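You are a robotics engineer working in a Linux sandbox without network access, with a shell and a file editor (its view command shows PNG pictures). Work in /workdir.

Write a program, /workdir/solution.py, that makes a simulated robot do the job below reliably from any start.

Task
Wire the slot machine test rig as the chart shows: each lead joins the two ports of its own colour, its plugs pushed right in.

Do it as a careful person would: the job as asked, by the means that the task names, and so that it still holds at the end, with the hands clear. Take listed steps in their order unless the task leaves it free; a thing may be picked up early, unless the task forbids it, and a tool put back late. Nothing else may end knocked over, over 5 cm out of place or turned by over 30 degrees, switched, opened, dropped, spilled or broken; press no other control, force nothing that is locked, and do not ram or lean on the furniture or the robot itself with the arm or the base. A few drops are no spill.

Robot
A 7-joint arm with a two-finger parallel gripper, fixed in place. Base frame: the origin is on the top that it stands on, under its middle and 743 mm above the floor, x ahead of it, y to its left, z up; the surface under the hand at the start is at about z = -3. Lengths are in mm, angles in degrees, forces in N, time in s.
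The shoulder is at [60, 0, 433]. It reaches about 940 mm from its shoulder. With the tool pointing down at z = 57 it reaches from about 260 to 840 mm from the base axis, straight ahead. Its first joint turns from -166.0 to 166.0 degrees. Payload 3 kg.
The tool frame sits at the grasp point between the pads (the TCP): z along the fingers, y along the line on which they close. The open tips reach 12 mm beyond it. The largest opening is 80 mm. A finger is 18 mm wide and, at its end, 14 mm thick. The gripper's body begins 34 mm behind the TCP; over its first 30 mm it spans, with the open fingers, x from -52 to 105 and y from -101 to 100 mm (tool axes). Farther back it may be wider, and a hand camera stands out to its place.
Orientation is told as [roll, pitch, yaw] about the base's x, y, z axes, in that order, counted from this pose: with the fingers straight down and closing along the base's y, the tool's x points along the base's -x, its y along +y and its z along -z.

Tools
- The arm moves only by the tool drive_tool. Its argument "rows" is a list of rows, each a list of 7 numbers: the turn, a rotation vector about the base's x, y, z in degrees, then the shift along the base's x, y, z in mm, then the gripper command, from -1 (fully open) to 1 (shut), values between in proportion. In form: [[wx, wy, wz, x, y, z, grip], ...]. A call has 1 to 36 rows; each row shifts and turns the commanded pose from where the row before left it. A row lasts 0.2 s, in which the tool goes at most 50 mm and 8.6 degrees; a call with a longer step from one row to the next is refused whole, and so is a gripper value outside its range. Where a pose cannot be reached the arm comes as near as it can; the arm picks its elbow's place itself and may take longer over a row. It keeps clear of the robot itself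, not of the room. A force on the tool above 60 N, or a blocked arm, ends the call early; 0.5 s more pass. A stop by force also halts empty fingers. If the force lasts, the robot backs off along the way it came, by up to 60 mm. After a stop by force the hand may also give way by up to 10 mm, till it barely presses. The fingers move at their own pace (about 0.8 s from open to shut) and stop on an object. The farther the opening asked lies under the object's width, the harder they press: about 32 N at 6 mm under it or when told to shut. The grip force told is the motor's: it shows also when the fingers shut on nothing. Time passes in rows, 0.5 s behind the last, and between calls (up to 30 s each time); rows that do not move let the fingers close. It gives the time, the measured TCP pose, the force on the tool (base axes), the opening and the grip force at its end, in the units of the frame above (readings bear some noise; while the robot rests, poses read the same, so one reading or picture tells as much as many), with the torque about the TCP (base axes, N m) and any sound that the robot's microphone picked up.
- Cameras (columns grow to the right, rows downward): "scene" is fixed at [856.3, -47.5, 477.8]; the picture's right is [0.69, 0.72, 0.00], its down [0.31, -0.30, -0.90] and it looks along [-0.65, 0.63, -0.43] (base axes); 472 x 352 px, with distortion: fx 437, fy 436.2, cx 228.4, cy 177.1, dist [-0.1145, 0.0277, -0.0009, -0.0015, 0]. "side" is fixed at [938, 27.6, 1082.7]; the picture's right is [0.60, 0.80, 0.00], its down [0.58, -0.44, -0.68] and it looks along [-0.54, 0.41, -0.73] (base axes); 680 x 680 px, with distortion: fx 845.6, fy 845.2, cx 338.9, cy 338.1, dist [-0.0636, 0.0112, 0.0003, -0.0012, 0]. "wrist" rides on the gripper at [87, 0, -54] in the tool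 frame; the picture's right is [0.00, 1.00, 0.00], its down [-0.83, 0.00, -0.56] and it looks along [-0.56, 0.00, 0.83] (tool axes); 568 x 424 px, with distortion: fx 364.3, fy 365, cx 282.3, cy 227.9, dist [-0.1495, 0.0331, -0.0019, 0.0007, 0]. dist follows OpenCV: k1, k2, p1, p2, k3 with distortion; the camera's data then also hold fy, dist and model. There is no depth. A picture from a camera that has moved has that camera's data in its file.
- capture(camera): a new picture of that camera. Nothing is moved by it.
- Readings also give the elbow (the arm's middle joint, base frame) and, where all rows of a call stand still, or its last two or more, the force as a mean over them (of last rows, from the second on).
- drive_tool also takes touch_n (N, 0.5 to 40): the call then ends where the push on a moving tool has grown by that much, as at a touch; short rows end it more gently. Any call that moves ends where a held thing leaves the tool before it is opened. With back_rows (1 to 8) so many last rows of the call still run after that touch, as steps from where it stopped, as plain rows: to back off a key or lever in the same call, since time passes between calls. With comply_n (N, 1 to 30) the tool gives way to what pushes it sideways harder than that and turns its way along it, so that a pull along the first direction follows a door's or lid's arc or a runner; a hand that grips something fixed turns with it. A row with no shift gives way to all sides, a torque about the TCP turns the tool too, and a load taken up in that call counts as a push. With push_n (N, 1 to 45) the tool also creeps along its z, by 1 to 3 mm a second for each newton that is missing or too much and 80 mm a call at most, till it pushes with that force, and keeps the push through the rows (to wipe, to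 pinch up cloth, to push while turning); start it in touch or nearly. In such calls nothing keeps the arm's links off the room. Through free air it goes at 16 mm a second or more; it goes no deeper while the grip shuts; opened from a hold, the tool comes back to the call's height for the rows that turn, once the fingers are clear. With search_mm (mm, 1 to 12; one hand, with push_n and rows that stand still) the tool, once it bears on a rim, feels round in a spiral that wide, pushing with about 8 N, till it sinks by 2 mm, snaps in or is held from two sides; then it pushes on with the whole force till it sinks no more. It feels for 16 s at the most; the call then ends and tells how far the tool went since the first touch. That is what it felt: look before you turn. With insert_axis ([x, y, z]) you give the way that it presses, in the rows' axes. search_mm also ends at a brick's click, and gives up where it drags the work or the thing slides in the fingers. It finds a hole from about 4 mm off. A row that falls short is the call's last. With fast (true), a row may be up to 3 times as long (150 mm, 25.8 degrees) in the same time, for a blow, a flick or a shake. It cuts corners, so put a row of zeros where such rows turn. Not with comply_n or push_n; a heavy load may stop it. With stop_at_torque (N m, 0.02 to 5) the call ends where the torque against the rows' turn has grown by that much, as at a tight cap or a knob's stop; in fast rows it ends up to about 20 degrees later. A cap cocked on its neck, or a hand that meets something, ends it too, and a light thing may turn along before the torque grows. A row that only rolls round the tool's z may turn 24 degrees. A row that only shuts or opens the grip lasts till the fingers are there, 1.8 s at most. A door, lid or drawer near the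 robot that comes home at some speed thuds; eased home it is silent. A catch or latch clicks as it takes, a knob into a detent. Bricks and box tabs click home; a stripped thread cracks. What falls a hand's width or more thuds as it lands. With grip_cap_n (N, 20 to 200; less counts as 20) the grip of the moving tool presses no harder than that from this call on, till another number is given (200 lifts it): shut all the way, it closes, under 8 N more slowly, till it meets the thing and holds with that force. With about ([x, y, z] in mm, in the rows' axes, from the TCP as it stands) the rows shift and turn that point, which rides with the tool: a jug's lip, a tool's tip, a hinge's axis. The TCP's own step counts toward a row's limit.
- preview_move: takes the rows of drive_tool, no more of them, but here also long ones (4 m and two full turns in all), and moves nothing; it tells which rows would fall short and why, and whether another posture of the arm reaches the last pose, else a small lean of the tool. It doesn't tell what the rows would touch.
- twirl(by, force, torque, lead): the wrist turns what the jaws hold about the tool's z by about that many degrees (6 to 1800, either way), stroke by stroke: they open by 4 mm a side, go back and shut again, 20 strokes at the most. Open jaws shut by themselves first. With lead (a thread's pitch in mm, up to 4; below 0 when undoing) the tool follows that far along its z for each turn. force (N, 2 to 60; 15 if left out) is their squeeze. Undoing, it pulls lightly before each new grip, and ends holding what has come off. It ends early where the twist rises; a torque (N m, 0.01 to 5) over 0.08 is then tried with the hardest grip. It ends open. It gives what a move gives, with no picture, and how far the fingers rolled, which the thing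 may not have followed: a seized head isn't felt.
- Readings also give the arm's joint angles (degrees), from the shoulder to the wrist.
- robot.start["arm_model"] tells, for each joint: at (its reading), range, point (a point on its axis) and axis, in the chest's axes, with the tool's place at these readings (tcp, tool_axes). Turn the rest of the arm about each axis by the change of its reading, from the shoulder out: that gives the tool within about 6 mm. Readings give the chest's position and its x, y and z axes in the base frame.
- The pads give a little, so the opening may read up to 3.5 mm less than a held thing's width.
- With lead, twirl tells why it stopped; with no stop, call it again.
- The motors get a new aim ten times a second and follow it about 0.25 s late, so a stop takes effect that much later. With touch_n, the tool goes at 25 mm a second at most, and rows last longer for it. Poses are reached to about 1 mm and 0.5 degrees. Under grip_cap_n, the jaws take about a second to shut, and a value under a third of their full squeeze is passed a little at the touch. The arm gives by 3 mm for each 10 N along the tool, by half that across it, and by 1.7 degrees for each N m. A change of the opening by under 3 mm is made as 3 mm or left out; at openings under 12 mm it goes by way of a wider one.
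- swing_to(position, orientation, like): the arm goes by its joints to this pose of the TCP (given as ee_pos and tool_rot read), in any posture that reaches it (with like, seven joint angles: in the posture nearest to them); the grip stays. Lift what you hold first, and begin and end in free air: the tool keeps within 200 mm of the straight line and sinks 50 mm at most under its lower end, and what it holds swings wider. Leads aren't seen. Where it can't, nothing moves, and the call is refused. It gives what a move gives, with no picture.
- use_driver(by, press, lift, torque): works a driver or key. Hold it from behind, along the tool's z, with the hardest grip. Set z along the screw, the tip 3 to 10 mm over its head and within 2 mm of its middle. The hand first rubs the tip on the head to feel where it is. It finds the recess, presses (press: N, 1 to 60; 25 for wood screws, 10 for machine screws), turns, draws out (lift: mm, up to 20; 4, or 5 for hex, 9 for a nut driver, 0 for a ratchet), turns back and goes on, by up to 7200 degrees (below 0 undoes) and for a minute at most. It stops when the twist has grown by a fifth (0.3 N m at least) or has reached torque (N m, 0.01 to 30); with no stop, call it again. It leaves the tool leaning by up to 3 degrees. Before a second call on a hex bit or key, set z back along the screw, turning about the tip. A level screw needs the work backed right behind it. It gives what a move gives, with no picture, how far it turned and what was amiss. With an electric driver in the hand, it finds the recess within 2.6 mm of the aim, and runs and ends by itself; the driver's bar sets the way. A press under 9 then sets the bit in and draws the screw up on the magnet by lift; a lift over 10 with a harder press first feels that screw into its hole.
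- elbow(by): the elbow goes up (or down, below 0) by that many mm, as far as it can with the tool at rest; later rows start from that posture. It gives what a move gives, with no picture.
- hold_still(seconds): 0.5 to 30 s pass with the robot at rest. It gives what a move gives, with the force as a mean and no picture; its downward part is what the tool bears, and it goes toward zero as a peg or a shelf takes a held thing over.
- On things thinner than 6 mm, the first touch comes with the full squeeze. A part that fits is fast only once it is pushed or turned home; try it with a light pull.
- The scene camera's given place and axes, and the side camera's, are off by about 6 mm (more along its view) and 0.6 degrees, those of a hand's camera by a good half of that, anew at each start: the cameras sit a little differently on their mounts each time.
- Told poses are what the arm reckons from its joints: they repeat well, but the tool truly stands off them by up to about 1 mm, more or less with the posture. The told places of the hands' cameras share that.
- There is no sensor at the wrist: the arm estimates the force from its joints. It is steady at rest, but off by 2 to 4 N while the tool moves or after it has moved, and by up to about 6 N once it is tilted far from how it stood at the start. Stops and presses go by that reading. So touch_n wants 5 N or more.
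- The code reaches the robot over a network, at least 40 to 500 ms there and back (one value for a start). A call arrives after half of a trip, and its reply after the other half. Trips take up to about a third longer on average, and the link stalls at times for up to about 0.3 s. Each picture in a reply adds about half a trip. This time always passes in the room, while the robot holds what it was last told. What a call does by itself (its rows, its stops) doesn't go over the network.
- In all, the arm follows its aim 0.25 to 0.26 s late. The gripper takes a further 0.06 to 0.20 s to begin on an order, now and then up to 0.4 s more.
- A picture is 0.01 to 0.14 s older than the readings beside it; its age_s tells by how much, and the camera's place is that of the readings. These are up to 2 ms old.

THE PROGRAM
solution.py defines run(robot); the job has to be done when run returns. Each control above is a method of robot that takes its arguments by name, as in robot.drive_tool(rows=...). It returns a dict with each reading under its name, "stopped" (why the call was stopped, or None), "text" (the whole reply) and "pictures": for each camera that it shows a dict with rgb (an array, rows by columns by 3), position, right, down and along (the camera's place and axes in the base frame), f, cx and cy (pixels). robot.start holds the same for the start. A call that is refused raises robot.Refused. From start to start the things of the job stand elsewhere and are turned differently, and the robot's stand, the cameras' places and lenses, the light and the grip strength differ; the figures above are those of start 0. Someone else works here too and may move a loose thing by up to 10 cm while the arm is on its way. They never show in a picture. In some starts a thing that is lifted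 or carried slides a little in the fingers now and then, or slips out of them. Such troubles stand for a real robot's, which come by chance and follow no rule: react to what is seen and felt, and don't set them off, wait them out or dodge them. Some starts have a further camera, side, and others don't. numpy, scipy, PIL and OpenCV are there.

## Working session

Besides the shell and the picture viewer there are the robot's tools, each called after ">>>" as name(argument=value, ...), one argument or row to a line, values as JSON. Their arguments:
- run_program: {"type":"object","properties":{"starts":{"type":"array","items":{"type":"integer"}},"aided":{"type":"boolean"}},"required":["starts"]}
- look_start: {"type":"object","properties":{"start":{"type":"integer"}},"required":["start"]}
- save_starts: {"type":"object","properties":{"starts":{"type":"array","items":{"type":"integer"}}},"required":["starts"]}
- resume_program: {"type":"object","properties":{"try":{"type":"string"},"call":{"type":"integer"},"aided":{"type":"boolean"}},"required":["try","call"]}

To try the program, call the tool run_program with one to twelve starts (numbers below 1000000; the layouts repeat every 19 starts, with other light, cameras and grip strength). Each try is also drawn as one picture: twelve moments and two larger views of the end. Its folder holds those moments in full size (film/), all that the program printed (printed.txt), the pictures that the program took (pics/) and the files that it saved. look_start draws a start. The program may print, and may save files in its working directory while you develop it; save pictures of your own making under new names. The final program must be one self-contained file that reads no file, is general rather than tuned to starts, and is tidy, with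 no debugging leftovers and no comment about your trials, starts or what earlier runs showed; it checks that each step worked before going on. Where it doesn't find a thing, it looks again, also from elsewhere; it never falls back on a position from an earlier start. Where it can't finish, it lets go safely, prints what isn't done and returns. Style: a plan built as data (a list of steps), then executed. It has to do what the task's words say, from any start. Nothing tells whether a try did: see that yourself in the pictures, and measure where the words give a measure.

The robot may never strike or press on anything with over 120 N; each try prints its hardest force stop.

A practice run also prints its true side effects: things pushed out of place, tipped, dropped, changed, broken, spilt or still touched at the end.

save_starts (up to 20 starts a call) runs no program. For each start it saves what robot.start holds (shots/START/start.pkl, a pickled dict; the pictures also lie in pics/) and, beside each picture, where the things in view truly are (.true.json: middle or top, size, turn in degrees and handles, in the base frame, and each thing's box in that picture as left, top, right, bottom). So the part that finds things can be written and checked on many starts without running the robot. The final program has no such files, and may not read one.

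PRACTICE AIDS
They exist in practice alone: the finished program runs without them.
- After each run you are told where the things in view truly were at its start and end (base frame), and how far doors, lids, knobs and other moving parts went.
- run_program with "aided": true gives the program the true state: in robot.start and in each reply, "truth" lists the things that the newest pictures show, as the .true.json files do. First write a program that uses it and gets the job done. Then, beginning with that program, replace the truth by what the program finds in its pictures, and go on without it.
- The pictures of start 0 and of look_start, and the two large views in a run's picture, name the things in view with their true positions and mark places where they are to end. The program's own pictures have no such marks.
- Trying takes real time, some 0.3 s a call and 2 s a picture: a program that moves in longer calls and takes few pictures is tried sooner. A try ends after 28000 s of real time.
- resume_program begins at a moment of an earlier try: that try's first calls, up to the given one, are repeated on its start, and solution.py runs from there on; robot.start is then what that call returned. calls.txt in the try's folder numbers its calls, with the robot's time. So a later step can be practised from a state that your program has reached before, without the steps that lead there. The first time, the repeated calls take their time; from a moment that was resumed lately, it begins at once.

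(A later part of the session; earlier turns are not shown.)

>>> run_program(
  starts=[1,2,3,4,6,7,8,14,17,18],
  aided=true,
)

```text
start 1: the program ran to its end; ended at 63 s after 47 calls; force stops 0; side effects: none; picture: runs/008_start1/film.png
truly, at the start (base frame, mm): red lead middle [331.0, -329.0, -3.0]; red plug middle [516.0, -217.0, 2.0], turned -34.0 degrees; red plug middle [197.0, -279.0, 2.0], turned -24.0 degrees; yellow lead middle [281.0, -278.0, -2.0]; yellow plug middle [361.0, -218.0, 2.0], turned -35.0 degrees; yellow plug middle [246.0, -206.0, 2.0], turned -15.0 degrees; green lead middle [722.0, -234.0, 4.0]; green plug middle [669.0, -167.0, 2.0], turned 4.0 degrees; green plug middle [759.0, -170.0, 5.0], turned 0.0 degrees; blue lead middle [730.0, -205.0, -2.0]; blue plug middle [551.0, -134.0, 2.0], turned 35.0 degrees; blue plug middle [857.0, -84.0, 2.0], turned 3.0 degrees; wiring chart middle [367.0, 202.0, 128.0], turned 13.0 degrees
truly, at the end (base frame, mm): red lead middle [331.0, -329.0, -3.0]; red plug middle [516.0, -217.0, 2.0], turned -34.0 degrees; red plug middle [197.0, -279.0, 2.0], turned -24.0 degrees; yellow lead middle [281.0, -278.0, -2.0]; yellow plug middle [361.0, -218.0, 2.0], turned -35.0 degrees; yellow plug middle [246.0, -206.0, 2.0], turned -15.0 degrees; green lead middle [722.0, -234.0, 4.0]; green plug middle [669.0, -167.0, 2.0], turned 4.0 degrees; green plug middle [759.0, -170.0, 5.0], turned 0.0 degrees; blue lead middle [730.0, -205.0, -2.0]; blue plug middle [551.0, -134.0, 2.0], turned 35.0 degrees; blue plug middle [857.0, -84.0, 2.0], turned 3.0 degrees

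start 2: the program ran to its end; ended at 57 s after 47 calls; force stops 0; side effects: none; picture: runs/008_start2/film.png
truly, at the start (base frame, mm): red lead middle [341.0, -388.0, 0.0]; red plug middle [557.0, -393.0, 4.0], turned -59.0 degrees; red plug middle [132.0, -312.0, 4.0], turned 47.0 degrees; yellow lead middle [345.0, -333.0, 0.0]; yellow plug middle [396.0, -266.0, 4.0], turned 6.0 degrees; yellow plug middle [288.0, -260.0, 4.0], turned 3.0 degrees; green lead middle [631.0, -358.0, 3.0]; green plug middle [555.0, -306.0, 5.0], turned 14.0 degrees; green plug middle [699.0, -278.0, 4.0], turned -15.0 degrees; blue lead middle [668.0, -348.0, 0.0]; blue plug middle [511.0, -257.0, 4.0], turned 5.0 degrees; blue plug middle [827.0, -253.0, 4.0], turned -8.0 degrees; salami baguette middle [-81.0, -282.0, 20.0], turned 5.0 degrees
truly, at the end (base frame, mm): red lead middle [341.0, -388.0, 0.0]; red plug middle [557.0, -393.0, 4.0], turned -59.0 degrees; red plug middle [132.0, -312.0, 4.0], turned 47.0 degrees; yellow lead middle [345.0, -333.0, 0.0]; yellow plug middle [396.0, -266.0, 4.0], turned 6.0 degrees; yellow plug middle [288.0, -260.0, 4.0], turned 3.0 degrees; green lead middle [631.0, -358.0, 3.0]; green plug middle [555.0, -306.0, 5.0], turned 14.0 degrees; green plug middle [699.0, -278.0, 4.0], turned -15.0 degrees; blue lead middle [668.0, -348.0, 0.0]; blue plug middle [511.0, -257.0, 4.0], turned 5.0 degrees; blue plug middle [827.0, -253.0, 4.0], turned -8.0 degrees; wiring chart middle [609.0, 97.0, 130.0], turned -12.0 degrees

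start 3: the program ran to its end; ended at 54 s after 47 calls; force stops 0; side effects: none; picture: runs/008_start3/film.png
truly, at the start (base frame, mm): red lead middle [225.0, -477.0, -1.0]; red plug middle [337.0, -381.0, 4.0], turned 19.0 degrees; red plug middle [77.0, -369.0, 4.0], turned 17.0 degrees; yellow lead middle [233.0, -439.0, 0.0]; yellow plug middle [292.0, -369.0, 4.0], turned 1.0 degrees; yellow plug middle [157.0, -375.0, 4.0], turned 19.0 degrees; green lead middle [515.0, -474.0, 0.0]; green plug middle [448.0, -410.0, 4.0], turned 8.0 degrees; green plug middle [583.0, -404.0, 4.0], turned -11.0 degrees; blue lead middle [508.0, -507.0, 0.0]; blue plug middle [386.0, -377.0, 4.0], turned -13.0 degrees; blue plug middle [651.0, -446.0, 4.0], turned 6.0 degrees
truly, at the end (base frame, mm): red lead middle [225.0, -477.0, -1.0]; red plug middle [337.0, -381.0, 4.0], turned 19.0 degrees; red plug middle [77.0, -369.0, 4.0], turned 17.0 degrees; yellow lead middle [233.0, -439.0, 0.0]; yellow plug middle [292.0, -369.0, 4.0], turned 1.0 degrees; yellow plug middle [157.0, -375.0, 4.0], turned 19.0 degrees; green lead middle [515.0, -474.0, 0.0]; green plug middle [448.0, -410.0, 4.0], turned 8.0 degrees; green plug middle [583.0, -404.0, 4.0], turned -11.0 degrees; blue lead middle [508.0, -507.0, 0.0]; blue plug middle [386.0, -377.0, 4.0], turned -13.0 degrees; blue plug middle [651.0, -446.0, 4.0], turned 6.0 degrees; wiring chart middle [588.0, -37.0, 130.0], turned -2.0 degrees

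start 4: the program ran to its end; ended at 63 s after 47 calls; force stops 0; side effects: none; picture: runs/008_start4/film.png
truly, at the start (base frame, mm): red lead middle [236.0, -449.0, -8.0]; red plug middle [379.0, -368.0, -2.0], turned 8.0 degrees; red plug middle [114.0, -343.0, -2.0], turned -26.0 degrees; yellow lead middle [275.0, -347.0, -6.0]; yellow plug middle [301.0, -271.0, -2.0], turned 30.0 degrees; yellow plug middle [202.0, -294.0, -2.0], turned 17.0 degrees; green lead middle [613.0, -409.0, -6.0]; green plug middle [561.0, -335.0, -2.0], turned 2.0 degrees; green plug middle [675.0, -344.0, -2.0], turned -8.0 degrees; blue lead middle [609.0, -433.0, -7.0]; blue plug middle [466.0, -363.0, -2.0], turned -32.0 degrees; blue plug middle [779.0, -352.0, -2.0], turned -2.0 degrees
truly, at the end (base frame, mm): red lead middle [236.0, -449.0, -8.0]; red plug middle [379.0, -368.0, -2.0], turned 8.0 degrees; red plug middle [114.0, -343.0, -2.0], turned -26.0 degrees; yellow lead middle [275.0, -347.0, -6.0]; yellow plug middle [301.0, -271.0, -2.0], turned 30.0 degrees; yellow plug middle [202.0, -294.0, -2.0], turned 17.0 degrees; green lead middle [613.0, -409.0, -6.0]; green plug middle [561.0, -335.0, -2.0], turned 2.0 degrees; green plug middle [675.0, -344.0, -2.0], turned -8.0 degrees; blue lead middle [609.0, -433.0, -7.0]; blue plug middle [466.0, -363.0, -2.0], turned -32.0 degrees; blue plug middle [779.0, -352.0, -2.0], turned -2.0 degrees; wiring chart middle [572.0, 15.0, 124.0], turned -3.0 degrees

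start 6: the program ran to its end; ended at 59 s after 47 calls; force stops 0; side effects: none; picture: runs/008_start6/film.png
truly, at the start (base frame, mm): red lead middle [517.0, 481.0, -7.0]; red plug middle [335.0, 444.0, -2.0], turned 133.0 degrees; red plug middle [588.0, 355.0, -2.0], turned 128.0 degrees; yellow lead middle [497.0, 421.0, -6.0]; yellow plug middle [412.0, 414.0, -2.0], turned 144.0 degrees; yellow plug middle [494.0, 327.0, -2.0], turned 139.0 degrees; green lead middle [142.0, 397.0, -6.0]; green plug middle [234.0, 365.0, -2.0], turned -141.0 degrees; green plug middle [68.0, 313.0, -2.0], turned 143.0 degrees; blue lead middle [95.0, 459.0, -7.0]; blue plug middle [244.0, 414.0, -2.0], turned 148.0 degrees; blue plug middle [-54.0, 348.0, -2.0], turned -169.0 degrees; wiring chart middle [433.0, -33.0, 123.0], turned -167.0 degrees
truly, at the end (base frame, mm): red lead middle [517.0, 481.0, -7.0]; red plug middle [335.0, 444.0, -2.0], turned 133.0 degrees; red plug middle [588.0, 355.0, -2.0], turned 128.0 degrees; yellow lead middle [497.0, 421.0, -6.0]; yellow plug middle [412.0, 414.0, -2.0], turned 144.0 degrees; yellow plug middle [494.0, 327.0, -2.0], turned 139.0 degrees; green lead middle [142.0, 397.0, -6.0]; green plug middle [234.0, 365.0, -2.0], turned -141.0 degrees; green plug middle [68.0, 313.0, -2.0], turned 143.0 degrees; blue lead middle [95.0, 459.0, -7.0]; blue plug middle [244.0, 414.0, -2.0], turned 148.0 degrees; blue plug middle [-54.0, 348.0, -2.0], turned -169.0 degrees; salami baguette middle [885.0, 423.0, 13.0], turned -168.0 degrees; serving board middle [891.0, 378.0, -3.0], turned -173.0 degrees; courgette baguette middle [896.0, 332.0, 13.0], turned -176.0 degrees; wiring chart middle [433.0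, -33.0, 123.0], turned -167.0 degrees

start 7: the program ran to its end; ended at 70 s after 47 calls; force stops 0; side effects: none; picture: runs/008_start7/film.png
truly, at the start (base frame, mm): red lead middle [281.0, -388.0, 0.0]; red plug middle [388.0, -282.0, 5.0], turned 31.0 degrees; red plug middle [88.0, -329.0, 5.0], turned 36.0 degrees; yellow lead middle [247.0, -365.0, 0.0]; yellow plug middle [304.0, -292.0, 5.0], turned -5.0 degrees; yellow plug middle [194.0, -300.0, 5.0], turned -4.0 degrees; green lead middle [615.0, -255.0, 0.0]; green plug middle [537.0, -244.0, 5.0], turned 33.0 degrees; green plug middle [592.0, -177.0, 5.0], turned 63.0 degrees; blue lead middle [609.0, -303.0, 0.0]; blue plug middle [484.0, -222.0, 5.0], turned -13.0 degrees; blue plug middle [748.0, -181.0, 5.0], turned -21.0 degrees; wiring chart middle [460.0, 128.0, 130.0], turned 13.0 degrees
truly, at the end (base frame, mm): red lead middle [281.0, -388.0, 0.0]; red plug middle [388.0, -282.0, 5.0], turned 31.0 degrees; red plug middle [88.0, -329.0, 5.0], turned 36.0 degrees; yellow lead middle [247.0, -365.0, 0.0]; yellow plug middle [304.0, -292.0, 5.0], turned -5.0 degrees; yellow plug middle [194.0, -300.0, 5.0], turned -4.0 degrees; green lead middle [615.0, -255.0, 0.0]; green plug middle [537.0, -244.0, 5.0], turned 33.0 degrees; green plug middle [592.0, -177.0, 5.0], turned 63.0 degrees; blue lead middle [609.0, -303.0, 0.0]; blue plug middle [484.0, -222.0, 5.0], turned -13.0 degrees; blue plug middle [748.0, -181.0, 5.0], turned -21.0 degrees; wiring chart middle [460.0, 128.0, 130.0], turned 13.0 degrees
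truly, parts that move: white pizza box inner wall turns from 90 (shut) to 0 (open) degrees: 0 at the start, 0 to 0 on the way, 0 at the end

start 8: the program ran to its end; ended at 71 s after 47 calls; force stops 0; side effects: none; picture: runs/008_start8/film.png
truly, at the start (base frame, mm): red lead middle [201.0, -455.0, -3.0]; red plug middle [356.0, -398.0, 3.0], turned -5.0 degrees; red plug middle [60.0, -324.0, 3.0], turned 27.0 degrees; yellow lead middle [256.0, -468.0, -1.0]; yellow plug middle [314.0, -390.0, 3.0], turned -15.0 degrees; yellow plug middle [196.0, -406.0, 3.0], turned 11.0 degrees; green lead middle [497.0, -414.0, -1.0]; green plug middle [477.0, -321.0, 3.0], turned -24.0 degrees; green plug middle [587.0, -388.0, 3.0], turned -38.0 degrees; blue lead middle [508.0, -505.0, -3.0]; blue plug middle [378.0, -365.0, 3.0], turned 3.0 degrees; blue plug middle [661.0, -454.0, 3.0], turned -7.0 degrees; salami baguette middle [-192.0, -276.0, 19.0], turned -3.0 degrees
truly, at the end (base frame, mm): red lead middle [201.0, -455.0, -3.0]; red plug middle [356.0, -398.0, 3.0], turned -5.0 degrees; red plug middle [60.0, -324.0, 3.0], turned 27.0 degrees; yellow lead middle [256.0, -468.0, -1.0]; yellow plug middle [314.0, -390.0, 3.0], turned -15.0 degrees; yellow plug middle [196.0, -406.0, 3.0], turned 11.0 degrees; green lead middle [497.0, -414.0, -1.0]; green plug middle [477.0, -321.0, 3.0], turned -24.0 degrees; green plug middle [587.0, -388.0, 3.0], turned -38.0 degrees; blue lead middle [508.0, -505.0, -3.0]; blue plug middle [378.0, -365.0, 3.0], turned 3.0 degrees; blue plug middle [661.0, -454.0, 3.0], turned -7.0 degrees; wiring chart middle [470.0, -49.0, 129.0], turned -6.0 degrees

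start 14: the program ran to its end; ended at 67 s after 47 calls; force stops 0; side effects: none; picture: runs/008_start14/film.png
truly, at the start (base frame, mm): red lead middle [461.0, 210.0, -6.0]; red plug middle [389.0, 376.0, 3.0], turned 79.0 degrees; red plug middle [348.0, 63.0, 3.0], turned 92.0 degrees; yellow lead middle [382.0, 269.0, -2.0]; yellow plug middle [326.0, 302.0, 3.0], turned 130.0 degrees; yellow plug middle [318.0, 239.0, 3.0], turned 52.0 degrees; green lead middle [431.0, 631.0, -1.0]; green plug middle [406.0, 533.0, 3.0], turned 142.0 degrees; green plug middle [347.0, 644.0, 3.0], turned 123.0 degrees; blue lead middle [441.0, 526.0, -2.0]; blue plug middle [320.0, 413.0, 3.0], turned 36.0 degrees; blue plug middle [397.0, 723.0, 3.0], turned 34.0 degrees; wiring chart middle [16.0, 554.0, 128.0], turned 85.0 degrees
truly, at the end (base frame, mm): red lead middle [461.0, 210.0, -6.0]; red plug middle [389.0, 376.0, 3.0], turned 79.0 degrees; red plug middle [348.0, 63.0, 3.0], turned 92.0 degrees; yellow lead middle [382.0, 269.0, -2.0]; yellow plug middle [326.0, 302.0, 3.0], turned 130.0 degrees; yellow plug middle [318.0, 239.0, 3.0], turned 52.0 degrees; green lead middle [431.0, 631.0, -1.0]; green plug middle [406.0, 533.0, 3.0], turned 142.0 degrees; green plug middle [347.0, 644.0, 3.0], turned 123.0 degrees; blue lead middle [441.0, 526.0, -2.0]; blue plug middle [320.0, 413.0, 3.0], turned 36.0 degrees; blue plug middle [397.0, 723.0, 3.0], turned 34.0 degrees; wiring chart middle [16.0, 554.0, 128.0], turned 85.0 degrees
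truly, parts that move: white pizza box inner wall turns from 90 (shut) to 0 (open) degrees: 0 at the start, 0 to 0 on the way, 0 at the end

start 17: the program ran to its end; ended at 68 s after 47 calls; force stops 0; side effects: none; picture: runs/008_start17/film.png
truly, at the start (base frame, mm): red lead middle [288.0, -410.0, -5.0]; red plug middle [475.0, -416.0, 0.0], turned -36.0 degrees; red plug middle [138.0, -255.0, 0.0], turned 19.0 degrees; yellow lead middle [339.0, -384.0, -5.0]; yellow plug middle [418.0, -317.0, 0.0], turned -17.0 degrees; yellow plug middle [255.0, -323.0, 0.0], turned 25.0 degrees; green lead middle [615.0, -359.0, -5.0]; green plug middle [597.0, -278.0, 0.0], turned -36.0 degrees; green plug middle [659.0, -313.0, 0.0], turned 19.0 degrees; blue lead middle [620.0, -382.0, -5.0]; blue plug middle [535.0, -256.0, 0.0], turned -50.0 degrees; blue plug middle [772.0, -331.0, 0.0], turned -7.0 degrees
truly, at the end (base frame, mm): red lead middle [288.0, -410.0, -5.0]; red plug middle [475.0, -416.0, 0.0], turned -36.0 degrees; red plug middle [138.0, -255.0, 0.0], turned 19.0 degrees; yellow lead middle [339.0, -384.0, -5.0]; yellow plug middle [418.0, -317.0, 0.0], turned -17.0 degrees; yellow plug middle [255.0, -323.0, 0.0], turned 25.0 degrees; green lead middle [615.0, -359.0, -5.0]; green plug middle [597.0, -278.0, 0.0], turned -36.0 degrees; green plug middle [659.0, -313.0, 0.0], turned 19.0 degrees; blue lead middle [620.0, -382.0, -5.0]; blue plug middle [535.0, -256.0, 0.0], turned -50.0 degrees; blue plug middle [772.0, -331.0, 0.0], turned -7.0 degrees; wiring chart middle [552.0, 66.0, 125.0], turned 10.0 degrees
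truly, parts that move: white pizza box inner wall turns from 90 (shut) to 0 (open) degrees: 0 at the start, 0 to 0 on the way, 0 at the end

start 18: the program ran to its end; ended at 68 s after 47 calls; force stops 0; side effects: none; picture: runs/008_start18/film.png
truly, at the start (base frame, mm): red lead middle [262.0, -410.0, -4.0]; red plug middle [384.0, -346.0, 1.0], turned 23.0 degrees; red plug middle [97.0, -289.0, 1.0], turned 36.0 degrees; yellow lead middle [342.0, -442.0, 0.0]; yellow plug middle [377.0, -380.0, 2.0], turned 20.0 degrees; yellow plug middle [285.0, -365.0, 1.0], turned 8.0 degrees; green lead middle [622.0, -415.0, -3.0]; green plug middle [524.0, -386.0, 1.0], turned 39.0 degrees; green plug middle [703.0, -332.0, 1.0], turned -32.0 degrees; blue lead middle [547.0, -464.0, -4.0]; blue plug middle [503.0, -326.0, 1.0], turned -51.0 degrees; blue plug middle [729.0, -444.0, 1.0], turned -55.0 degrees; wiring chart middle [602.0, -5.0, 126.0], turned 6.0 degrees
truly, at the end (base frame, mm): red lead middle [262.0, -410.0, -4.0]; red plug middle [384.0, -346.0, 1.0], turned 23.0 degrees; red plug middle [97.0, -289.0, 1.0], turned 36.0 degrees; yellow lead middle [342.0, -442.0, 0.0]; yellow plug middle [377.0, -380.0, 2.0], turned 20.0 degrees; yellow plug middle [285.0, -365.0, 1.0], turned 8.0 degrees; green lead middle [622.0, -415.0, -3.0]; green plug middle [524.0, -386.0, 1.0], turned 39.0 degrees; green plug middle [703.0, -332.0, 1.0], turned -32.0 degrees; blue lead middle [547.0, -464.0, -4.0]; blue plug middle [503.0, -326.0, 1.0], turned -51.0 degrees; blue plug middle [729.0, -444.0, 1.0], turned -55.0 degrees; wiring chart middle [602.0, -5.0, 126.0], turned 6.0 degrees
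truly, parts that move: white pizza box inner wall turns from 90 (shut) to 0 (open) degrees: 0 at the start, 0 to 0 on the way, 0 at the end
```

```bash
cd /workdir; for s in 1 2 3 4 6 7 8 14 17 18; do echo "== $s: $(grep ^mount runs/008_start$s/say.txt | tail -1 | tr -s ' ')"; grep -E 'stopped|\[[^]]*[ \[-][0-9]*[3-9]\.[^]]*\] None' runs/008_start$s/say.txt | cut -c1-140; grep -E '^(yellow|red|green|blue) \(' runs/008_start$s/say.txt | awk '{printf "%s %s%s%s %s; ", $1,$2,$3,$4,$NF}'; echo; done
```

```text
== 1: mount [ 1.09 5.48 -6.11 0.86 -0.03 0.07] [ 512.9 -100.6 -4.8] 100.83 rms 0.16 [ 0.3 -0.2 0.2 -1. -0.2 0.7 -0.1 0.4]
yellow (0,55,200) 0.89; red (0,55,200) 0.94; green (20,55,200) 0.91; blue (40,55,200) 0.86; 
== 2: mount [ 0.39 1.31 -2.27 0.12 0.07 0.08] [ 514.5 -202.5 -2.9] 90.04 rms 0.19 [-0.7 1.4 -0.3 1.9 -0.1 -2. 0. -1. ]
yellow (0,55,200) 0.89; red (0,55,200) 0.94; green (20,55,200) 0.92; blue (40,55,200) 0.91; 
== 3: mount [-0.74 2.8 -8.74 0.21 -0.1 0.07] [ 395.6 -308.5 -2.6] 438.41 rms 0.14 [-0.6 0.5 -0.2 1.4 -0.5 -1.6 -0.1 -1.5]
yellow (0,55,200) 0.9; red (0,55,200) 0.95; green (20,55,200) 0.85; blue (40,55,200) 0.91; 
== 4: mount [-2.74 0.99 -2.84 -0.07 0.24 0.07] [ 456.1 -254.2 -8.5] 446.52 rms 0.19 [-0.3 0.9 -0.3 1.3 0.3 -1.2 -0.3 -0.7]
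yellow (0,55,200) 0.89; red (0,55,200) 0.96; green (20,55,200) 0.92; blue (40,55,200) 0.9; 
== 6: mount [-1.14 1.24 5.69 0.19 0.06 0.05] [304.1 268. -9.5] 276.97 rms 0.12 [ 0.3 0.6 -0.1 -0.3 -0.1 0.1 -0.1 -0. ]
green (0,55,200) 0.91; blue (0,55,200) 0.91; yellow (0,55,200) 0.79; red (20,55,200) 0.95; 
== 7: mount [-1.73 -2.46 -4.36 0.34 -0.35 0.04] [ 413.3 -178. -2.6] 97.06 rms 0.11 [-0.7 1.3 -0.2 1.4 -0.2 -1.3 -0.7 0.1]
yellow (0,55,200) 0.88; red (0,55,200) 0.96; green (0,55,200) 0.64; blue (20,55,200) 0.75; 
== 8: mount [ 0.15 7.37 1.73 -0.05 -0.17 -0.14] [ 409.2 -278.6 -4.2] 441.74 rms 0.12 [-0. 0. 0.1 -0.5 -0.4 0.1 0. 0.1]
yellow (0,55,200) 0.9; red (0,55,200) 0.96; green (0,45,200) 0.92; blue (40,55,200) 0.93; 
== 14: mount [-0.77 4.69 -3.5 -0.1 -0.05 -0.13] [255.1 421.3 -4.6] 175.23 rms 0.12 [ 0. 0.2 0.1 -0.1 0. -0.1 0.1 -0.4]
yellow (0,55,200) 0.9; red (0,55,200) 0.95; green (0,45,200) 0.91; blue (40,55,200) 0.91; 
== 17: mount [-1.33 2.65 -0.79 -0.03 -0.01 0.15] [ 479.3 -233.9 -7.4] 89.1 rms 0.21 [-0.5 -0.4 -0.2 -0.7 0.1 0.9 0.1 0.6]
yellow (0,55,200) 0.91; red (0,55,200) 0.86; green (20,55,200) 0.92; blue (40,55,200) 0.92; 
== 18: mount [-2.71 1.37 -6.45 0.03 0.14 0.28] [ 454.9 -262. -6.2] 445.26 rms 0.11 [-0. 0.2 -0. 0.2 0.3 0.3 0.2 0.3]
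yellow (0,55,200) 0.89; red (0,55,200) 0.94; green (20,55,200) 0.92; blue (40,55,200) 0.93; 
```

```bash
cd /workdir && ls && ls dev runs && cat dev/core.py
```

```text
dev
pics
runs
shots
solution.py
start0
dev:
base.py
cam.py
core.py
e1.py
e2.py
e3.py
e4.py
e5.py
e6.py
mont.py
rec.py
surv.py

runs:
002_start9
003_start9
004_start0
004_start1
004_start6
005_start9
006_start9
007_start0
007_start13
008_start1
008_start14
008_start17
008_start18
008_start2
008_start3
008_start4
008_start6
008_start7
008_start8
import cv2
import numpy as np
from scipy.optimize import least_squares
from scipy.spatial.transform import Rotation

UP = np.array([0.0, 0.0, 1.0])
COLOURS = {"yellow": (235, 195, 40), "red": (205, 45, 45), "blue": (45, 105, 200), "green": (50, 155, 65)}
PORTS = {
    ("yellow", "hub"): -72, ("red", "hub"): -24, ("blue", "hub"): 24, ("green", "hub"): 72,
    ("red", "unit"): -345, ("yellow", "unit"): -205, ("green", "unit"): 205, ("blue", "unit"): 345,
}
HOLES = {"yellow": (13.0, 9.0), "red": (6.0, 6.0), "blue": (13.5, 5.5), "green": (13.0, 9.0)}
FIELD = (32.0, 24.0)
TAB = (28.0, 10.0)
PORT_HEIGHT = 30.0
HUB_HEIGHT = 52.0
TAB_SETBACK = 9.0


def flat(angle):
    return np.array([np.cos(np.radians(angle)), np.sin(np.radians(angle)), 0.0])


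def bearing(vector):
    return float(np.degrees(np.arctan2(vector[1], vector[0])))


def wrap(angle):
    return (angle + 180.0) % 360.0 - 180.0


def turn(axis, angle):
    return Rotation.from_rotvec(np.multiply.outer(angle, axis), degrees=True).as_matrix()


def hand_axes(heading, lean=0.0, roll=0.0):
    return turn(UP, heading) @ turn(flat(0), roll) @ turn(flat(90), -lean) @ np.diag([1.0, -1.0, -1.0])


def opponent(rgb):
    v = np.log(np.asarray(rgb, np.float32) + 12)
    return np.stack([v.mean(-1), v[..., 0] - v[..., 1], (v[..., 0] + v[..., 1]) / 2 - v[..., 2]], -1)


class View:
    def __init__(self, picture, mount=np.zeros(6)):
        self.picture = picture
        self.rgb = picture["rgb"]
        u, _, vt = np.linalg.svd(np.array([picture["right"], picture["down"], picture["along"]], float))
        self.eye = np.array(picture["position"], float) + mount[:3] @ (u @ vt)
        self.axes = Rotation.from_rotvec(mount[3:], degrees=True).as_matrix() @ u @ vt
        self.focal = np.array([picture["f"], picture.get("fy", picture["f"])])
        self.centre = np.array([picture["cx"], picture["cy"]])
        self.dist = np.array(picture.get("dist", np.zeros(5)), float)

    def pixels(self, points):
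        q = (np.asarray(points, float) - self.eye) @ self.axes.T
        depth = np.maximum(q[..., 2], 1e-3)
        x, y = np.clip(q[..., 0] / depth, -1.3, 1.3), np.clip(q[..., 1] / depth, -1.3, 1.3)
        k1, k2, p1, p2, k3 = self.dist
        r = x * x + y * y
        gain = 1 + r * (k1 + r * (k2 + r * k3))
        bent = np.stack([x * gain + 2 * p1 * x * y + p2 * (r + 2 * x * x),
                         y * gain + p1 * (r + 2 * y * y) + 2 * p2 * x * y], -1)
        return bent * self.focal + self.centre

    def sample(self, image, points):
        px = self.pixels(points).astype(np.float32)
        height, width = image.shape[:2]
        inside = (px[..., 0] >= 0) & (px[..., 0] <= width - 1) & (px[..., 1] >= 0) & (px[..., 1] <= height - 1)
        return cv2.remap(image, px[..., 0], px[..., 1], cv2.INTER_LINEAR, borderMode=cv2.BORDER_REPLICATE), inside


def plane(origin, first, second, half_first, half_second, step):
    a = np.arange(-round(half_first / step), round(half_first / step) + 1) * step
    b = np.arange(-round(half_second / step), round(half_second / step) + 1) * step
    return origin + a[None, :, None] * first + b[:, None, None] * second


def rounded_box(grid, size, radius):
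    q = np.abs(grid[..., :2]) - np.array(size) / 2 + radius
    distance = np.linalg.norm(np.maximum(q, 0), axis=-1) + np.minimum(q.max(-1), 0) - radius
    return np.clip(0.5 - distance / 0.8, 0, 1).astype(np.float32)


def peak(scores):
    row, col = np.unravel_index(scores.argmax(), scores.shape)
    if row in (0, scores.shape[0] - 1) or col in (0, scores.shape[1] - 1):
        return 0.0, np.zeros(2)
    offset = []
    for index, line in ((col, scores[row]), (row, scores[:, col])):
        a, b, c = line[index - 1:index + 2]
        offset.append(index + 0.5 * (a - c) / min(a - 2 * b + c, -1e-9) - (len(line) - 1) / 2)
    return float(scores.max()), np.array(offset)


def find_hub(view, centre, reach, step=4.0):
    top = np.full((96, 196, 3), 225, np.uint8)
    top[58:88, 13:184] = 140
    top[33:42, 14:94] = 130
    for k, rgb in enumerate(COLOURS.values()):
        top[4:14, 12 + 48 * k:40 + 48 * k] = rgb
    weights = np.float32([1, 1.5, 1.5])
    pattern = cv2.resize(cv2.GaussianBlur(opponent(top), (0, 0), 1.5), None, fx=1 / step, fy=1 / step, interpolation=cv2.INTER_AREA) * weights
    image = opponent(cv2.GaussianBlur(view.rgb, (0, 0), 0.8)) * weights
    origin = np.array([centre[0], centre[1], HUB_HEIGHT])
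    chart, seen = view.sample(image, plane(origin, flat(0), flat(90), reach, reach, step))
    chart = chart + np.random.default_rng(0).normal(0, 0.04, chart.shape).astype(np.float32)
    seen = cv2.erode(seen.astype(np.uint8), np.ones((15, 15), np.uint8))
    size, middle = chart.shape[0], (chart.shape[0] - 1) / 2
    rows, cols = pattern.shape[:2]
    found = []
    for angle in range(0, 360, 4):
        spin = cv2.getRotationMatrix2D((middle, middle), angle, 1)
        scores = cv2.matchTemplate(cv2.warpAffine(chart, spin, (size, size), borderMode=cv2.BORDER_REFLECT), pattern, cv2.TM_CCOEFF_NORMED)
        scores *= cv2.warpAffine(seen, spin, (size, size))[rows // 2:, cols // 2:][:scores.shape[0], :scores.shape[1]]
        _, score, _, (col, row) = cv2.minMaxLoc(scores)
        front = origin + step * ((col + (cols - 1) / 2 - middle) * flat(angle) + (row - 0.5 - middle) * flat(angle + 90))
        found.append((score, front * [1, 1, 0], angle + 90.0))
    best = []
    for hit in sorted(found, key=lambda hit: -hit[0]):
        if all(np.linalg.norm(hit[1] - other[1]) > 120 for other in best):
            best.append(hit)
    return best


def find_mark(view, centre, right, up, colour, size, hole, reach, step=0.4):
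    half = np.array(size) / 2 + 3
    grid = plane(np.zeros(3), flat(0), flat(90), *half, step)
    pattern = rounded_box(grid, size, 2.5 if hole else 0.5)
    if hole:
        pattern = pattern - rounded_box(grid, hole, 3.0 if hole[0] == hole[1] else 0.3)
    hue = opponent(COLOURS[colour])[1:]
    image = opponent(view.rgb)[..., 1:] @ (hue / np.linalg.norm(hue))
    patch, seen = view.sample(image, plane(centre, right, up, *(half + reach), step))
    scores = cv2.matchTemplate(patch, pattern, cv2.TM_CCOEFF_NORMED)
    scores[cv2.matchTemplate(np.float32(~seen), np.ones_like(pattern), cv2.TM_CCORR) > 0.5] = 0
    score, offset = peak(scores)
    return score, view.pixels(centre + step * (offset[0] * right + offset[1] * up))


class Rig:
    def __init__(self, front, heading):
        self.guess = np.r_[np.zeros(6), front, heading, np.zeros(8)]
        self.spread = np.r_[[4.0] * 3, [0.4] * 3, 30, 30, 12, 5, [25.0, 10.0] * 4]
        self.state = self.guess.copy()
        self.sightings = []

    mount = property(lambda self: self.state[:6])
    origin = property(lambda self: self.state[6:9])
    heading = property(lambda self: self.state[9])
    inward = property(lambda self: flat(self.heading))
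    along = property(lambda self: flat(self.heading - 90))

    def point(self, along, inward, height):
        return self.origin + along * self.along + inward * self.inward + height * UP

    def mark(self, colour, kind):
        if kind == "tab":
            return self.point(PORTS[colour, "hub"], TAB_SETBACK, HUB_HEIGHT)
        shift = self.state[10:].reshape(4, 2)[list(COLOURS).index(colour)] * (kind == "unit")
        return self.point(PORTS[colour, kind] + shift[0], shift[1], PORT_HEIGHT)

    def sight(self, picture, colour, kind, reach):
        shape = (self.inward, colour, TAB, None) if kind == "tab" else (UP, colour, FIELD, HOLES[colour])
        score, pixel = find_mark(View(picture, self.mount), self.mark(colour, kind), self.along, *shape, np.array(reach))
        if score > 0.6:
            self.sightings.append((picture, colour, kind, pixel))
        return score

    def misfit(self, state):
        self.state = state
        views = {id(s[0]): s[0] for s in self.sightings}
        views = {key: View(picture, self.mount) for key, picture in views.items()}
        errors = [views[id(picture)].pixels(self.mark(colour, kind)) - pixel for picture, colour, kind, pixel in self.sightings]
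        return np.concatenate(errors + [0.5 * (state - self.guess) / self.spread])

    def solve(self):
        self.state = least_squares(self.misfit, self.state, loss="soft_l1", x_scale=self.spread).x


class Arm:
    def __init__(self, robot):
        self.robot = robot
        self.reading = robot.start
        self.model = {key: np.array(value, float) for key, value in robot.start["arm_model"].items()}
        self.chest = np.array(robot.start["chest position"], float)
        self.shoulder = self.chest + self.model["point"][1]
        self.grip = -1.0

    pos = property(lambda self: np.array(self.reading["ee_pos"], float))
    heading = property(lambda self: bearing(self.axes[:, 1]) + 90)

    @property
    def axes(self):
        return Rotation.from_euler("xyz", self.reading["tool_rot"], degrees=True).as_matrix() @ hand_axes(180)

    def forward(self, joints):
        spin, shift = np.tile(np.eye(3), (len(joints), 1, 1)), np.tile(self.chest, (len(joints), 1))
        points, axes = [], []
        for point, axis, angle in zip(self.model["point"], self.model["axis"], (joints - self.model["at"]).T):
            points.append(spin @ point + shift)
            axes.append(spin @ axis)
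            spin = spin @ turn(axis / np.linalg.norm(axis), angle)
            shift = points[-1] - spin @ point
        return spin @ self.model["tcp"] + shift, spin @ self.model["tool_axes"].T, np.stack(points, 1), np.stack(axes, 1)

    def solve(self, places, frames):
        places, frames = np.array(places, float), np.array(frames, float)
        out = places - self.shoulder
        azimuth = np.degrees(np.arctan2(out[:, 1], out[:, 0]))
        joints = np.tile([0.0, 35, 0, 115, 0, 35, 0], (len(places), 1))
        joints[:, 0] = azimuth
        joints[:, 6] = wrap(azimuth - np.degrees(np.arctan2(frames[:, 1, 1], frames[:, 0, 1])) + 135) - 45
        for _ in range(25):
            tcp, tool, points, axes = self.forward(joints)
            error = np.c_[places - tcp, 300 * Rotation.from_matrix(frames @ tool.transpose(0, 2, 1)).as_rotvec(), -20 * np.radians(joints[:, 2])]
            jacobian = np.concatenate([np.cross(axes, tcp[:, None] - points), 300 * axes, np.broadcast_to(20 * np.eye(7)[:, 2:3], (len(places), 7, 1))], 2)
            change = np.linalg.solve(jacobian @ jacobian.transpose(0, 2, 1) + 300 * np.eye(7), jacobian @ error[..., None])[..., 0]
            joints += np.clip(np.degrees(change), -15, 15)
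            joints[:, 3] = np.maximum(joints[:, 3], 33)
        return joints, np.linalg.norm(error[:, :6], axis=1)

    def reachable(self, places, frames, margin=10.0):
        joints, miss = self.solve(places, frames)
        room = np.minimum(joints - self.model["range"][:, 0], self.model["range"][:, 1] - joints)
        return (miss < 1.0) & (room > [margin, 2, margin, 2, margin, 4, margin]).all(1)

    def drive(self, rows, **options):
        for first in range(0, len(rows), 36):
            self.reading = self.robot.drive_tool(rows=rows[first:first + 36], **options)
            if self.reading["stopped"]:
                break
        return self.reading

    def rows(self, target, axes, step=40.0, pace=7.0):
        target = np.array(target, float)
        swing = wrap(bearing(target - self.shoulder) - bearing(self.pos - self.shoulder))
        yaw = wrap(bearing(axes[:, 1]) - bearing(self.axes[:, 1]))
        wrist = self.reading["joint angles"][6] + swing
        if abs(yaw) > 60:
            yaw = min((yaw - 360, yaw, yaw + 360), key=lambda y: abs(wrist - y + 45))
        tip = Rotation.from_matrix(turn(UP, -yaw) @ axes @ self.axes.T).as_rotvec(degrees=True)
        shift = target - self.pos
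        count = int(max(1, np.ceil(np.linalg.norm(shift) / step), np.ceil((abs(yaw) + np.linalg.norm(tip)) / pace)))
        poses = [Rotation.from_matrix(turn(UP, yaw * k / count) @ turn(tip, k / count)) for k in range(count + 1)]
        return [[*(b * a.inv()).as_rotvec(degrees=True).tolist(), *(shift / count).tolist(), self.grip] for a, b in zip(poses, poses[1:])]

    def move(self, target, axes=None, step=40.0, pace=7.0, **options):
        return self.drive(self.rows(target, self.axes if axes is None else axes, step, pace), **options)

    def open(self, width):
        self.grip = float(np.clip(1 - width / 40.0, -1, 1))
        return self.drive([[0, 0, 0, 0, 0, 0, self.grip]])

    def picture(self, camera="wrist"):
        return self.robot.capture(camera=camera)["pictures"][camera]


def viewpoint(target, axes, distance, angle=34.0):
    sight = np.array([-np.sin(np.radians(angle)), 0, np.cos(np.radians(angle))])
    return target - axes @ (np.array([87.0, 0, -54]) + distance * sight)
```

```bash
cd /workdir && cat dev/surv.py dev/e6.py dev/rec.py dev/mont.py; echo ------; cat dev/e5.py
```

```text
def survey(robot):
    arm=Arm(robot); S=arm.shoulder
    hits=find_hub(View(robot.start['pictures']['scene']),[250,0],700)
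    arm.move([*arm.pos[:2],380])
    g=hits[0][1]; az=bearing(g-S); r=max(320,np.linalg.norm((g-S)[:2])-110)
    arm.move(S*[1,1,0]+flat(az)*r+380*UP,hand_axes(az+180))
    hits=find_hub(View(arm.picture()),g,350)
    rig=Rig(*hits[0][1:]); s0=hits[0][0]
    arm.move(rig.point(0,-110,340),hand_axes(rig.heading,20))
    ax=hand_axes(rig.heading,40); arm.move(viewpoint(rig.point(0,20,50),ax,300,25),ax); p=arm.picture()
    hits=find_hub(View(p),rig.point(0,50,0),220,2.)
    print('hub',round(s0,2),round(hits[0][0],2),(hits[0][1]-rig.origin).round(),wrap(hits[0][2]-rig.heading))
    rig=Rig(*hits[0][1:])
    sc=[round(rig.sight(p,c,'tab',(16,12)),2) for c in COLOURS]; rig.solve(); print(sc,end=' ')
    for k,(dh,lean,d,ang) in enumerate([(0,55,220,25),(-35,45,220,22),(0,5,200,20),(50,45,220,22)]):
        for f in (1,.6,.3,0):
            ax=hand_axes(rig.heading+dh*f,lean); t=viewpoint(rig.point(0,0,45),ax,d,ang)
            if arm.reachable([t],[ax])[0]: break
        arm.move(t,ax); p=arm.picture()
        sc=[round(rig.sight(p,c,kind,(12,8)),2) for kind in (('tab','hub') if lean>30 else ('tab',)) for c in COLOURS]
        rig.solve()
        print(k,f,min(sc),arm.reading['stopped'],end=' | ')
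    print('\nmount',rig.mount.round(2),rig.origin.round(1),round(rig.heading,2),'rms',rig.misfit(rig.state)[:-18].std().round(2))
    return arm,rig
def true_plugs(robot,rig):
    T={}
    for t in robot.start['truth']:
        if 'plug' in t['name']:
            h=t['yaw']+90; c=t['name'].split()[0]; nose={'red':9,'blue':8}.get(c,12)
            T.setdefault(c,[]).append((np.array(t['centre'])+flat(h)*(13-nose)/2,h,nose))
    for c in T: T[c].sort(key=lambda q:abs((q[0]-rig.origin)@rig.along))
    return T
def sayer(rig):
    n=rig.inward; u=rig.along; f_=open('say.txt','w')
    def say(tag,r,port):
        d=np.array(r['ee_pos'])-port; f=np.array(r.get('mean force',r['wrist_force']))
        print(tag,r['clock'],'pos',np.round([d@u,d@n,d[2]],1),'F',np.round([f@u,f@n,f[2]],1),'w',r['gripper_width'],r['gripper_force'],r.get('heard',''),(r['stopped'] or '')[11:60],'j4',r['joint angles'][3],file=f_,flush=True)
    return say
def run(robot):
    import sys; sys.stdout=open('say.txt','w')
    arm,rig=survey(robot); n=rig.inward; u=rig.along
    arm.move([*arm.pos[:2],170])
    ends=sorted((-1,1),key=lambda s:np.linalg.norm(rig.point(345*s,0,0)-arm.shoulder))
    for s in ends:
        for c in (('yellow','red') if s<0 else ('green','blue')):
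            C=[(dh,lean,d) for dh in (0,20,40,60) for lean in (55,45) for d in (200,250)]
            A=[hand_axes(rig.heading-s*dh,lean) for dh,lean,d in C]; T=[viewpoint(rig.mark(c,'unit'),a,k[2],12) for a,k in zip(A,C)]
            i=int(np.argmax(arm.reachable(T,A))); arm.move(T[i],A[i]); print(c,C[i],(arm.pos-T[i]).round(),arm.reading['stopped'],round(rig.sight(arm.picture(),c,'unit',(14,10)),2)); rig.solve()
        arm.move([*arm.pos[:2],170])
    print('mount',rig.mount.round(2),rig.origin.round(1),round(rig.heading,2),'rms',rig.misfit(rig.state)[:-18].std().round(2),rig.state[10:].round(1))
    _pk.dump(rig.state,open('state.pkl','wb'))
    for uu in (270*ends[1],0,270*ends[0]):
        C=[(l,r) for r in (0,10,20) for l in (25,15)]; A=[hand_axes(rig.heading,l,-r*ends[1]) for l,r in C]; T=[viewpoint(rig.point(uu,-130,0),a,320,k[0]) for a,k in zip(A,C)]
        i=int(np.argmax(arm.reachable(T,A))); arm.move(T[i],A[i]); print(uu,C[i],(arm.pos-T[i]).round(),arm.reading['stopped']); arm.picture()
    T={}
    for nm,k,r in robot.log:
        for t in r.get('truth',[]):
            if 'plug' in t['name']: T[tuple(t['centre'])]=t
    for t in sorted(T.values(),key=lambda t:np.hypot(t['centre'][0]-60,t['centre'][1])):
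        P=np.array(t['centre']); h=t['yaw']+90
        C=[(dh,l,r) for dh in (0,wrap(rig.heading-h)) for l,r in ((30,0),(15,0),(0,12),(0,20))]; A=[hand_axes(h+dh,l,-r*ends[1]) for dh,l,r in C]; Tg=[P+UP*(80+r*1.5) for dh,l,r in C]
        i=int(np.argmax(arm.reachable(Tg,A))); arm.move(Tg[i],A[i]); print(t['name'],C[i],(arm.pos-Tg[i]).round(),arm.reading['stopped']); arm.picture()
    sys.stdout.flush()


import pickle as _pk
class _Rec:
    def __init__(s, robot):
        s._r = robot; s.start = robot.start; s.Refused = robot.Refused; s.log = [("start", {}, robot.start)]
    def __getattr__(s, name):
        f = getattr(s._r, name)
        def call(**kw):
            r = f(**kw); s.log.append((name, kw, r)); return r
        return call
_run = run
def run(robot):
    r = _Rec(robot)
    try: _run(r)
    finally: _pk.dump(r.log, open("log.pkl", "wb"))
import cv2,numpy as np
def mont(ims,cols,path='/tmp/a.png',size=None):
    ims=[cv2.resize(i,size,interpolation=cv2.INTER_CUBIC) if size else i for i in ims]
    ims=[np.ascontiguousarray(i if i.ndim==3 else cv2.cvtColor(i,cv2.COLOR_GRAY2RGB)) for i in ims]
    h=max(i.shape[0] for i in ims); w=max(i.shape[1] for i in ims)
    ims=[np.pad(i,((0,h-i.shape[0]),(0,w-i.shape[1]),(0,0))) for i in ims]
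    while len(ims)%cols: ims.append(ims[0]*0)
    cv2.imwrite(path,np.vstack([np.hstack(ims[i:i+cols]) for i in range(0,len(ims),cols)])[...,::-1])
------
def run(robot):
    arm,rig=survey(robot); T=true_plugs(robot,rig); n=rig.inward; u=rig.along; say=sayer(rig)
    c='blue'; P,h,nose=T[c][1]
    arm.move([*arm.pos[:2],150])
    for dh,lean,roll in ((0,55,0),(-30,55,0),(-45,55,0),(-60,55,0),(-60,45,0)):
        ax=hand_axes(rig.heading+dh,lean,roll); t=viewpoint(rig.mark(c,'unit'),ax,220,12)
        if arm.reachable([t],[ax])[0]: break
    arm.move(t,ax); print(dh,lean,rig.sight(arm.picture(),c,'unit',(14,10))); rig.solve()
    port=rig.mark(c,'unit')
    for phi in range(8,24):
        if arm.reachable([port-25*n+13*UP-3*u,P+10*UP],[hand_axes(rig.heading,0,-phi),hand_axes(h,0,-phi)]).all(): break
    phi+=1; print('phi',phi); s,co=np.sin(np.radians(phi)),np.cos(np.radians(phi))
    ax=hand_axes(h,0,-phi); side=flat(h-90); cvec=side*co+UP*s; f=ax[:,2]
    near=max(14*s,11.0-19.5*s); tip=P-7*flat(h)-9.5*side; tip[2]=rig.origin[2]+near
    g=tip+10*cvec-12*f
    arm.move([*arm.pos[:2],130]); arm.move(g+60*UP-30*side,ax); arm.open(30); arm.picture()
    g0=tip-2.5*side+15*cvec-12*f
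    arm.move(g0+15*UP,ax); say('down',arm.move(g0,ax,step=4),g)
    arm.grip=1-24/40; say('half',arm.move(tip-1*side+12*cvec-12*f,ax),g); arm.grip=1; say('shut',arm.drive(arm.rows(g,ax)+[[0,0,0,0,0,0,1]]*3),g); arm.picture()
    off=ax.T@(np.array([*P[:2],rig.origin[2]+7])+flat(h)*(17+nose)-arm.pos)
    say('up',arm.move(arm.pos+30*UP,step=10),g); arm.picture()
    say('wait',robot.hold_still(seconds=8),g); arm.picture()
    ax=hand_axes(rig.heading,0,-phi); q=port-ax@off
    say('pre',arm.move(q-15*n,ax,step=20),q); arm.picture(); say('pre',arm.move(q-3*n,ax),q)
    say('touch',arm.move(q+(nose+8)*n,ax,step=2,touch_n=20),q); 
    if 'snap' not in arm.reading['text']: say('push',arm.move(arm.pos+12*n,step=2,touch_n=40),q)
    arm.picture(); say('open',arm.open(30),q); arm.move(arm.pos+40*UP-40*n-10*u); arm.picture()
```

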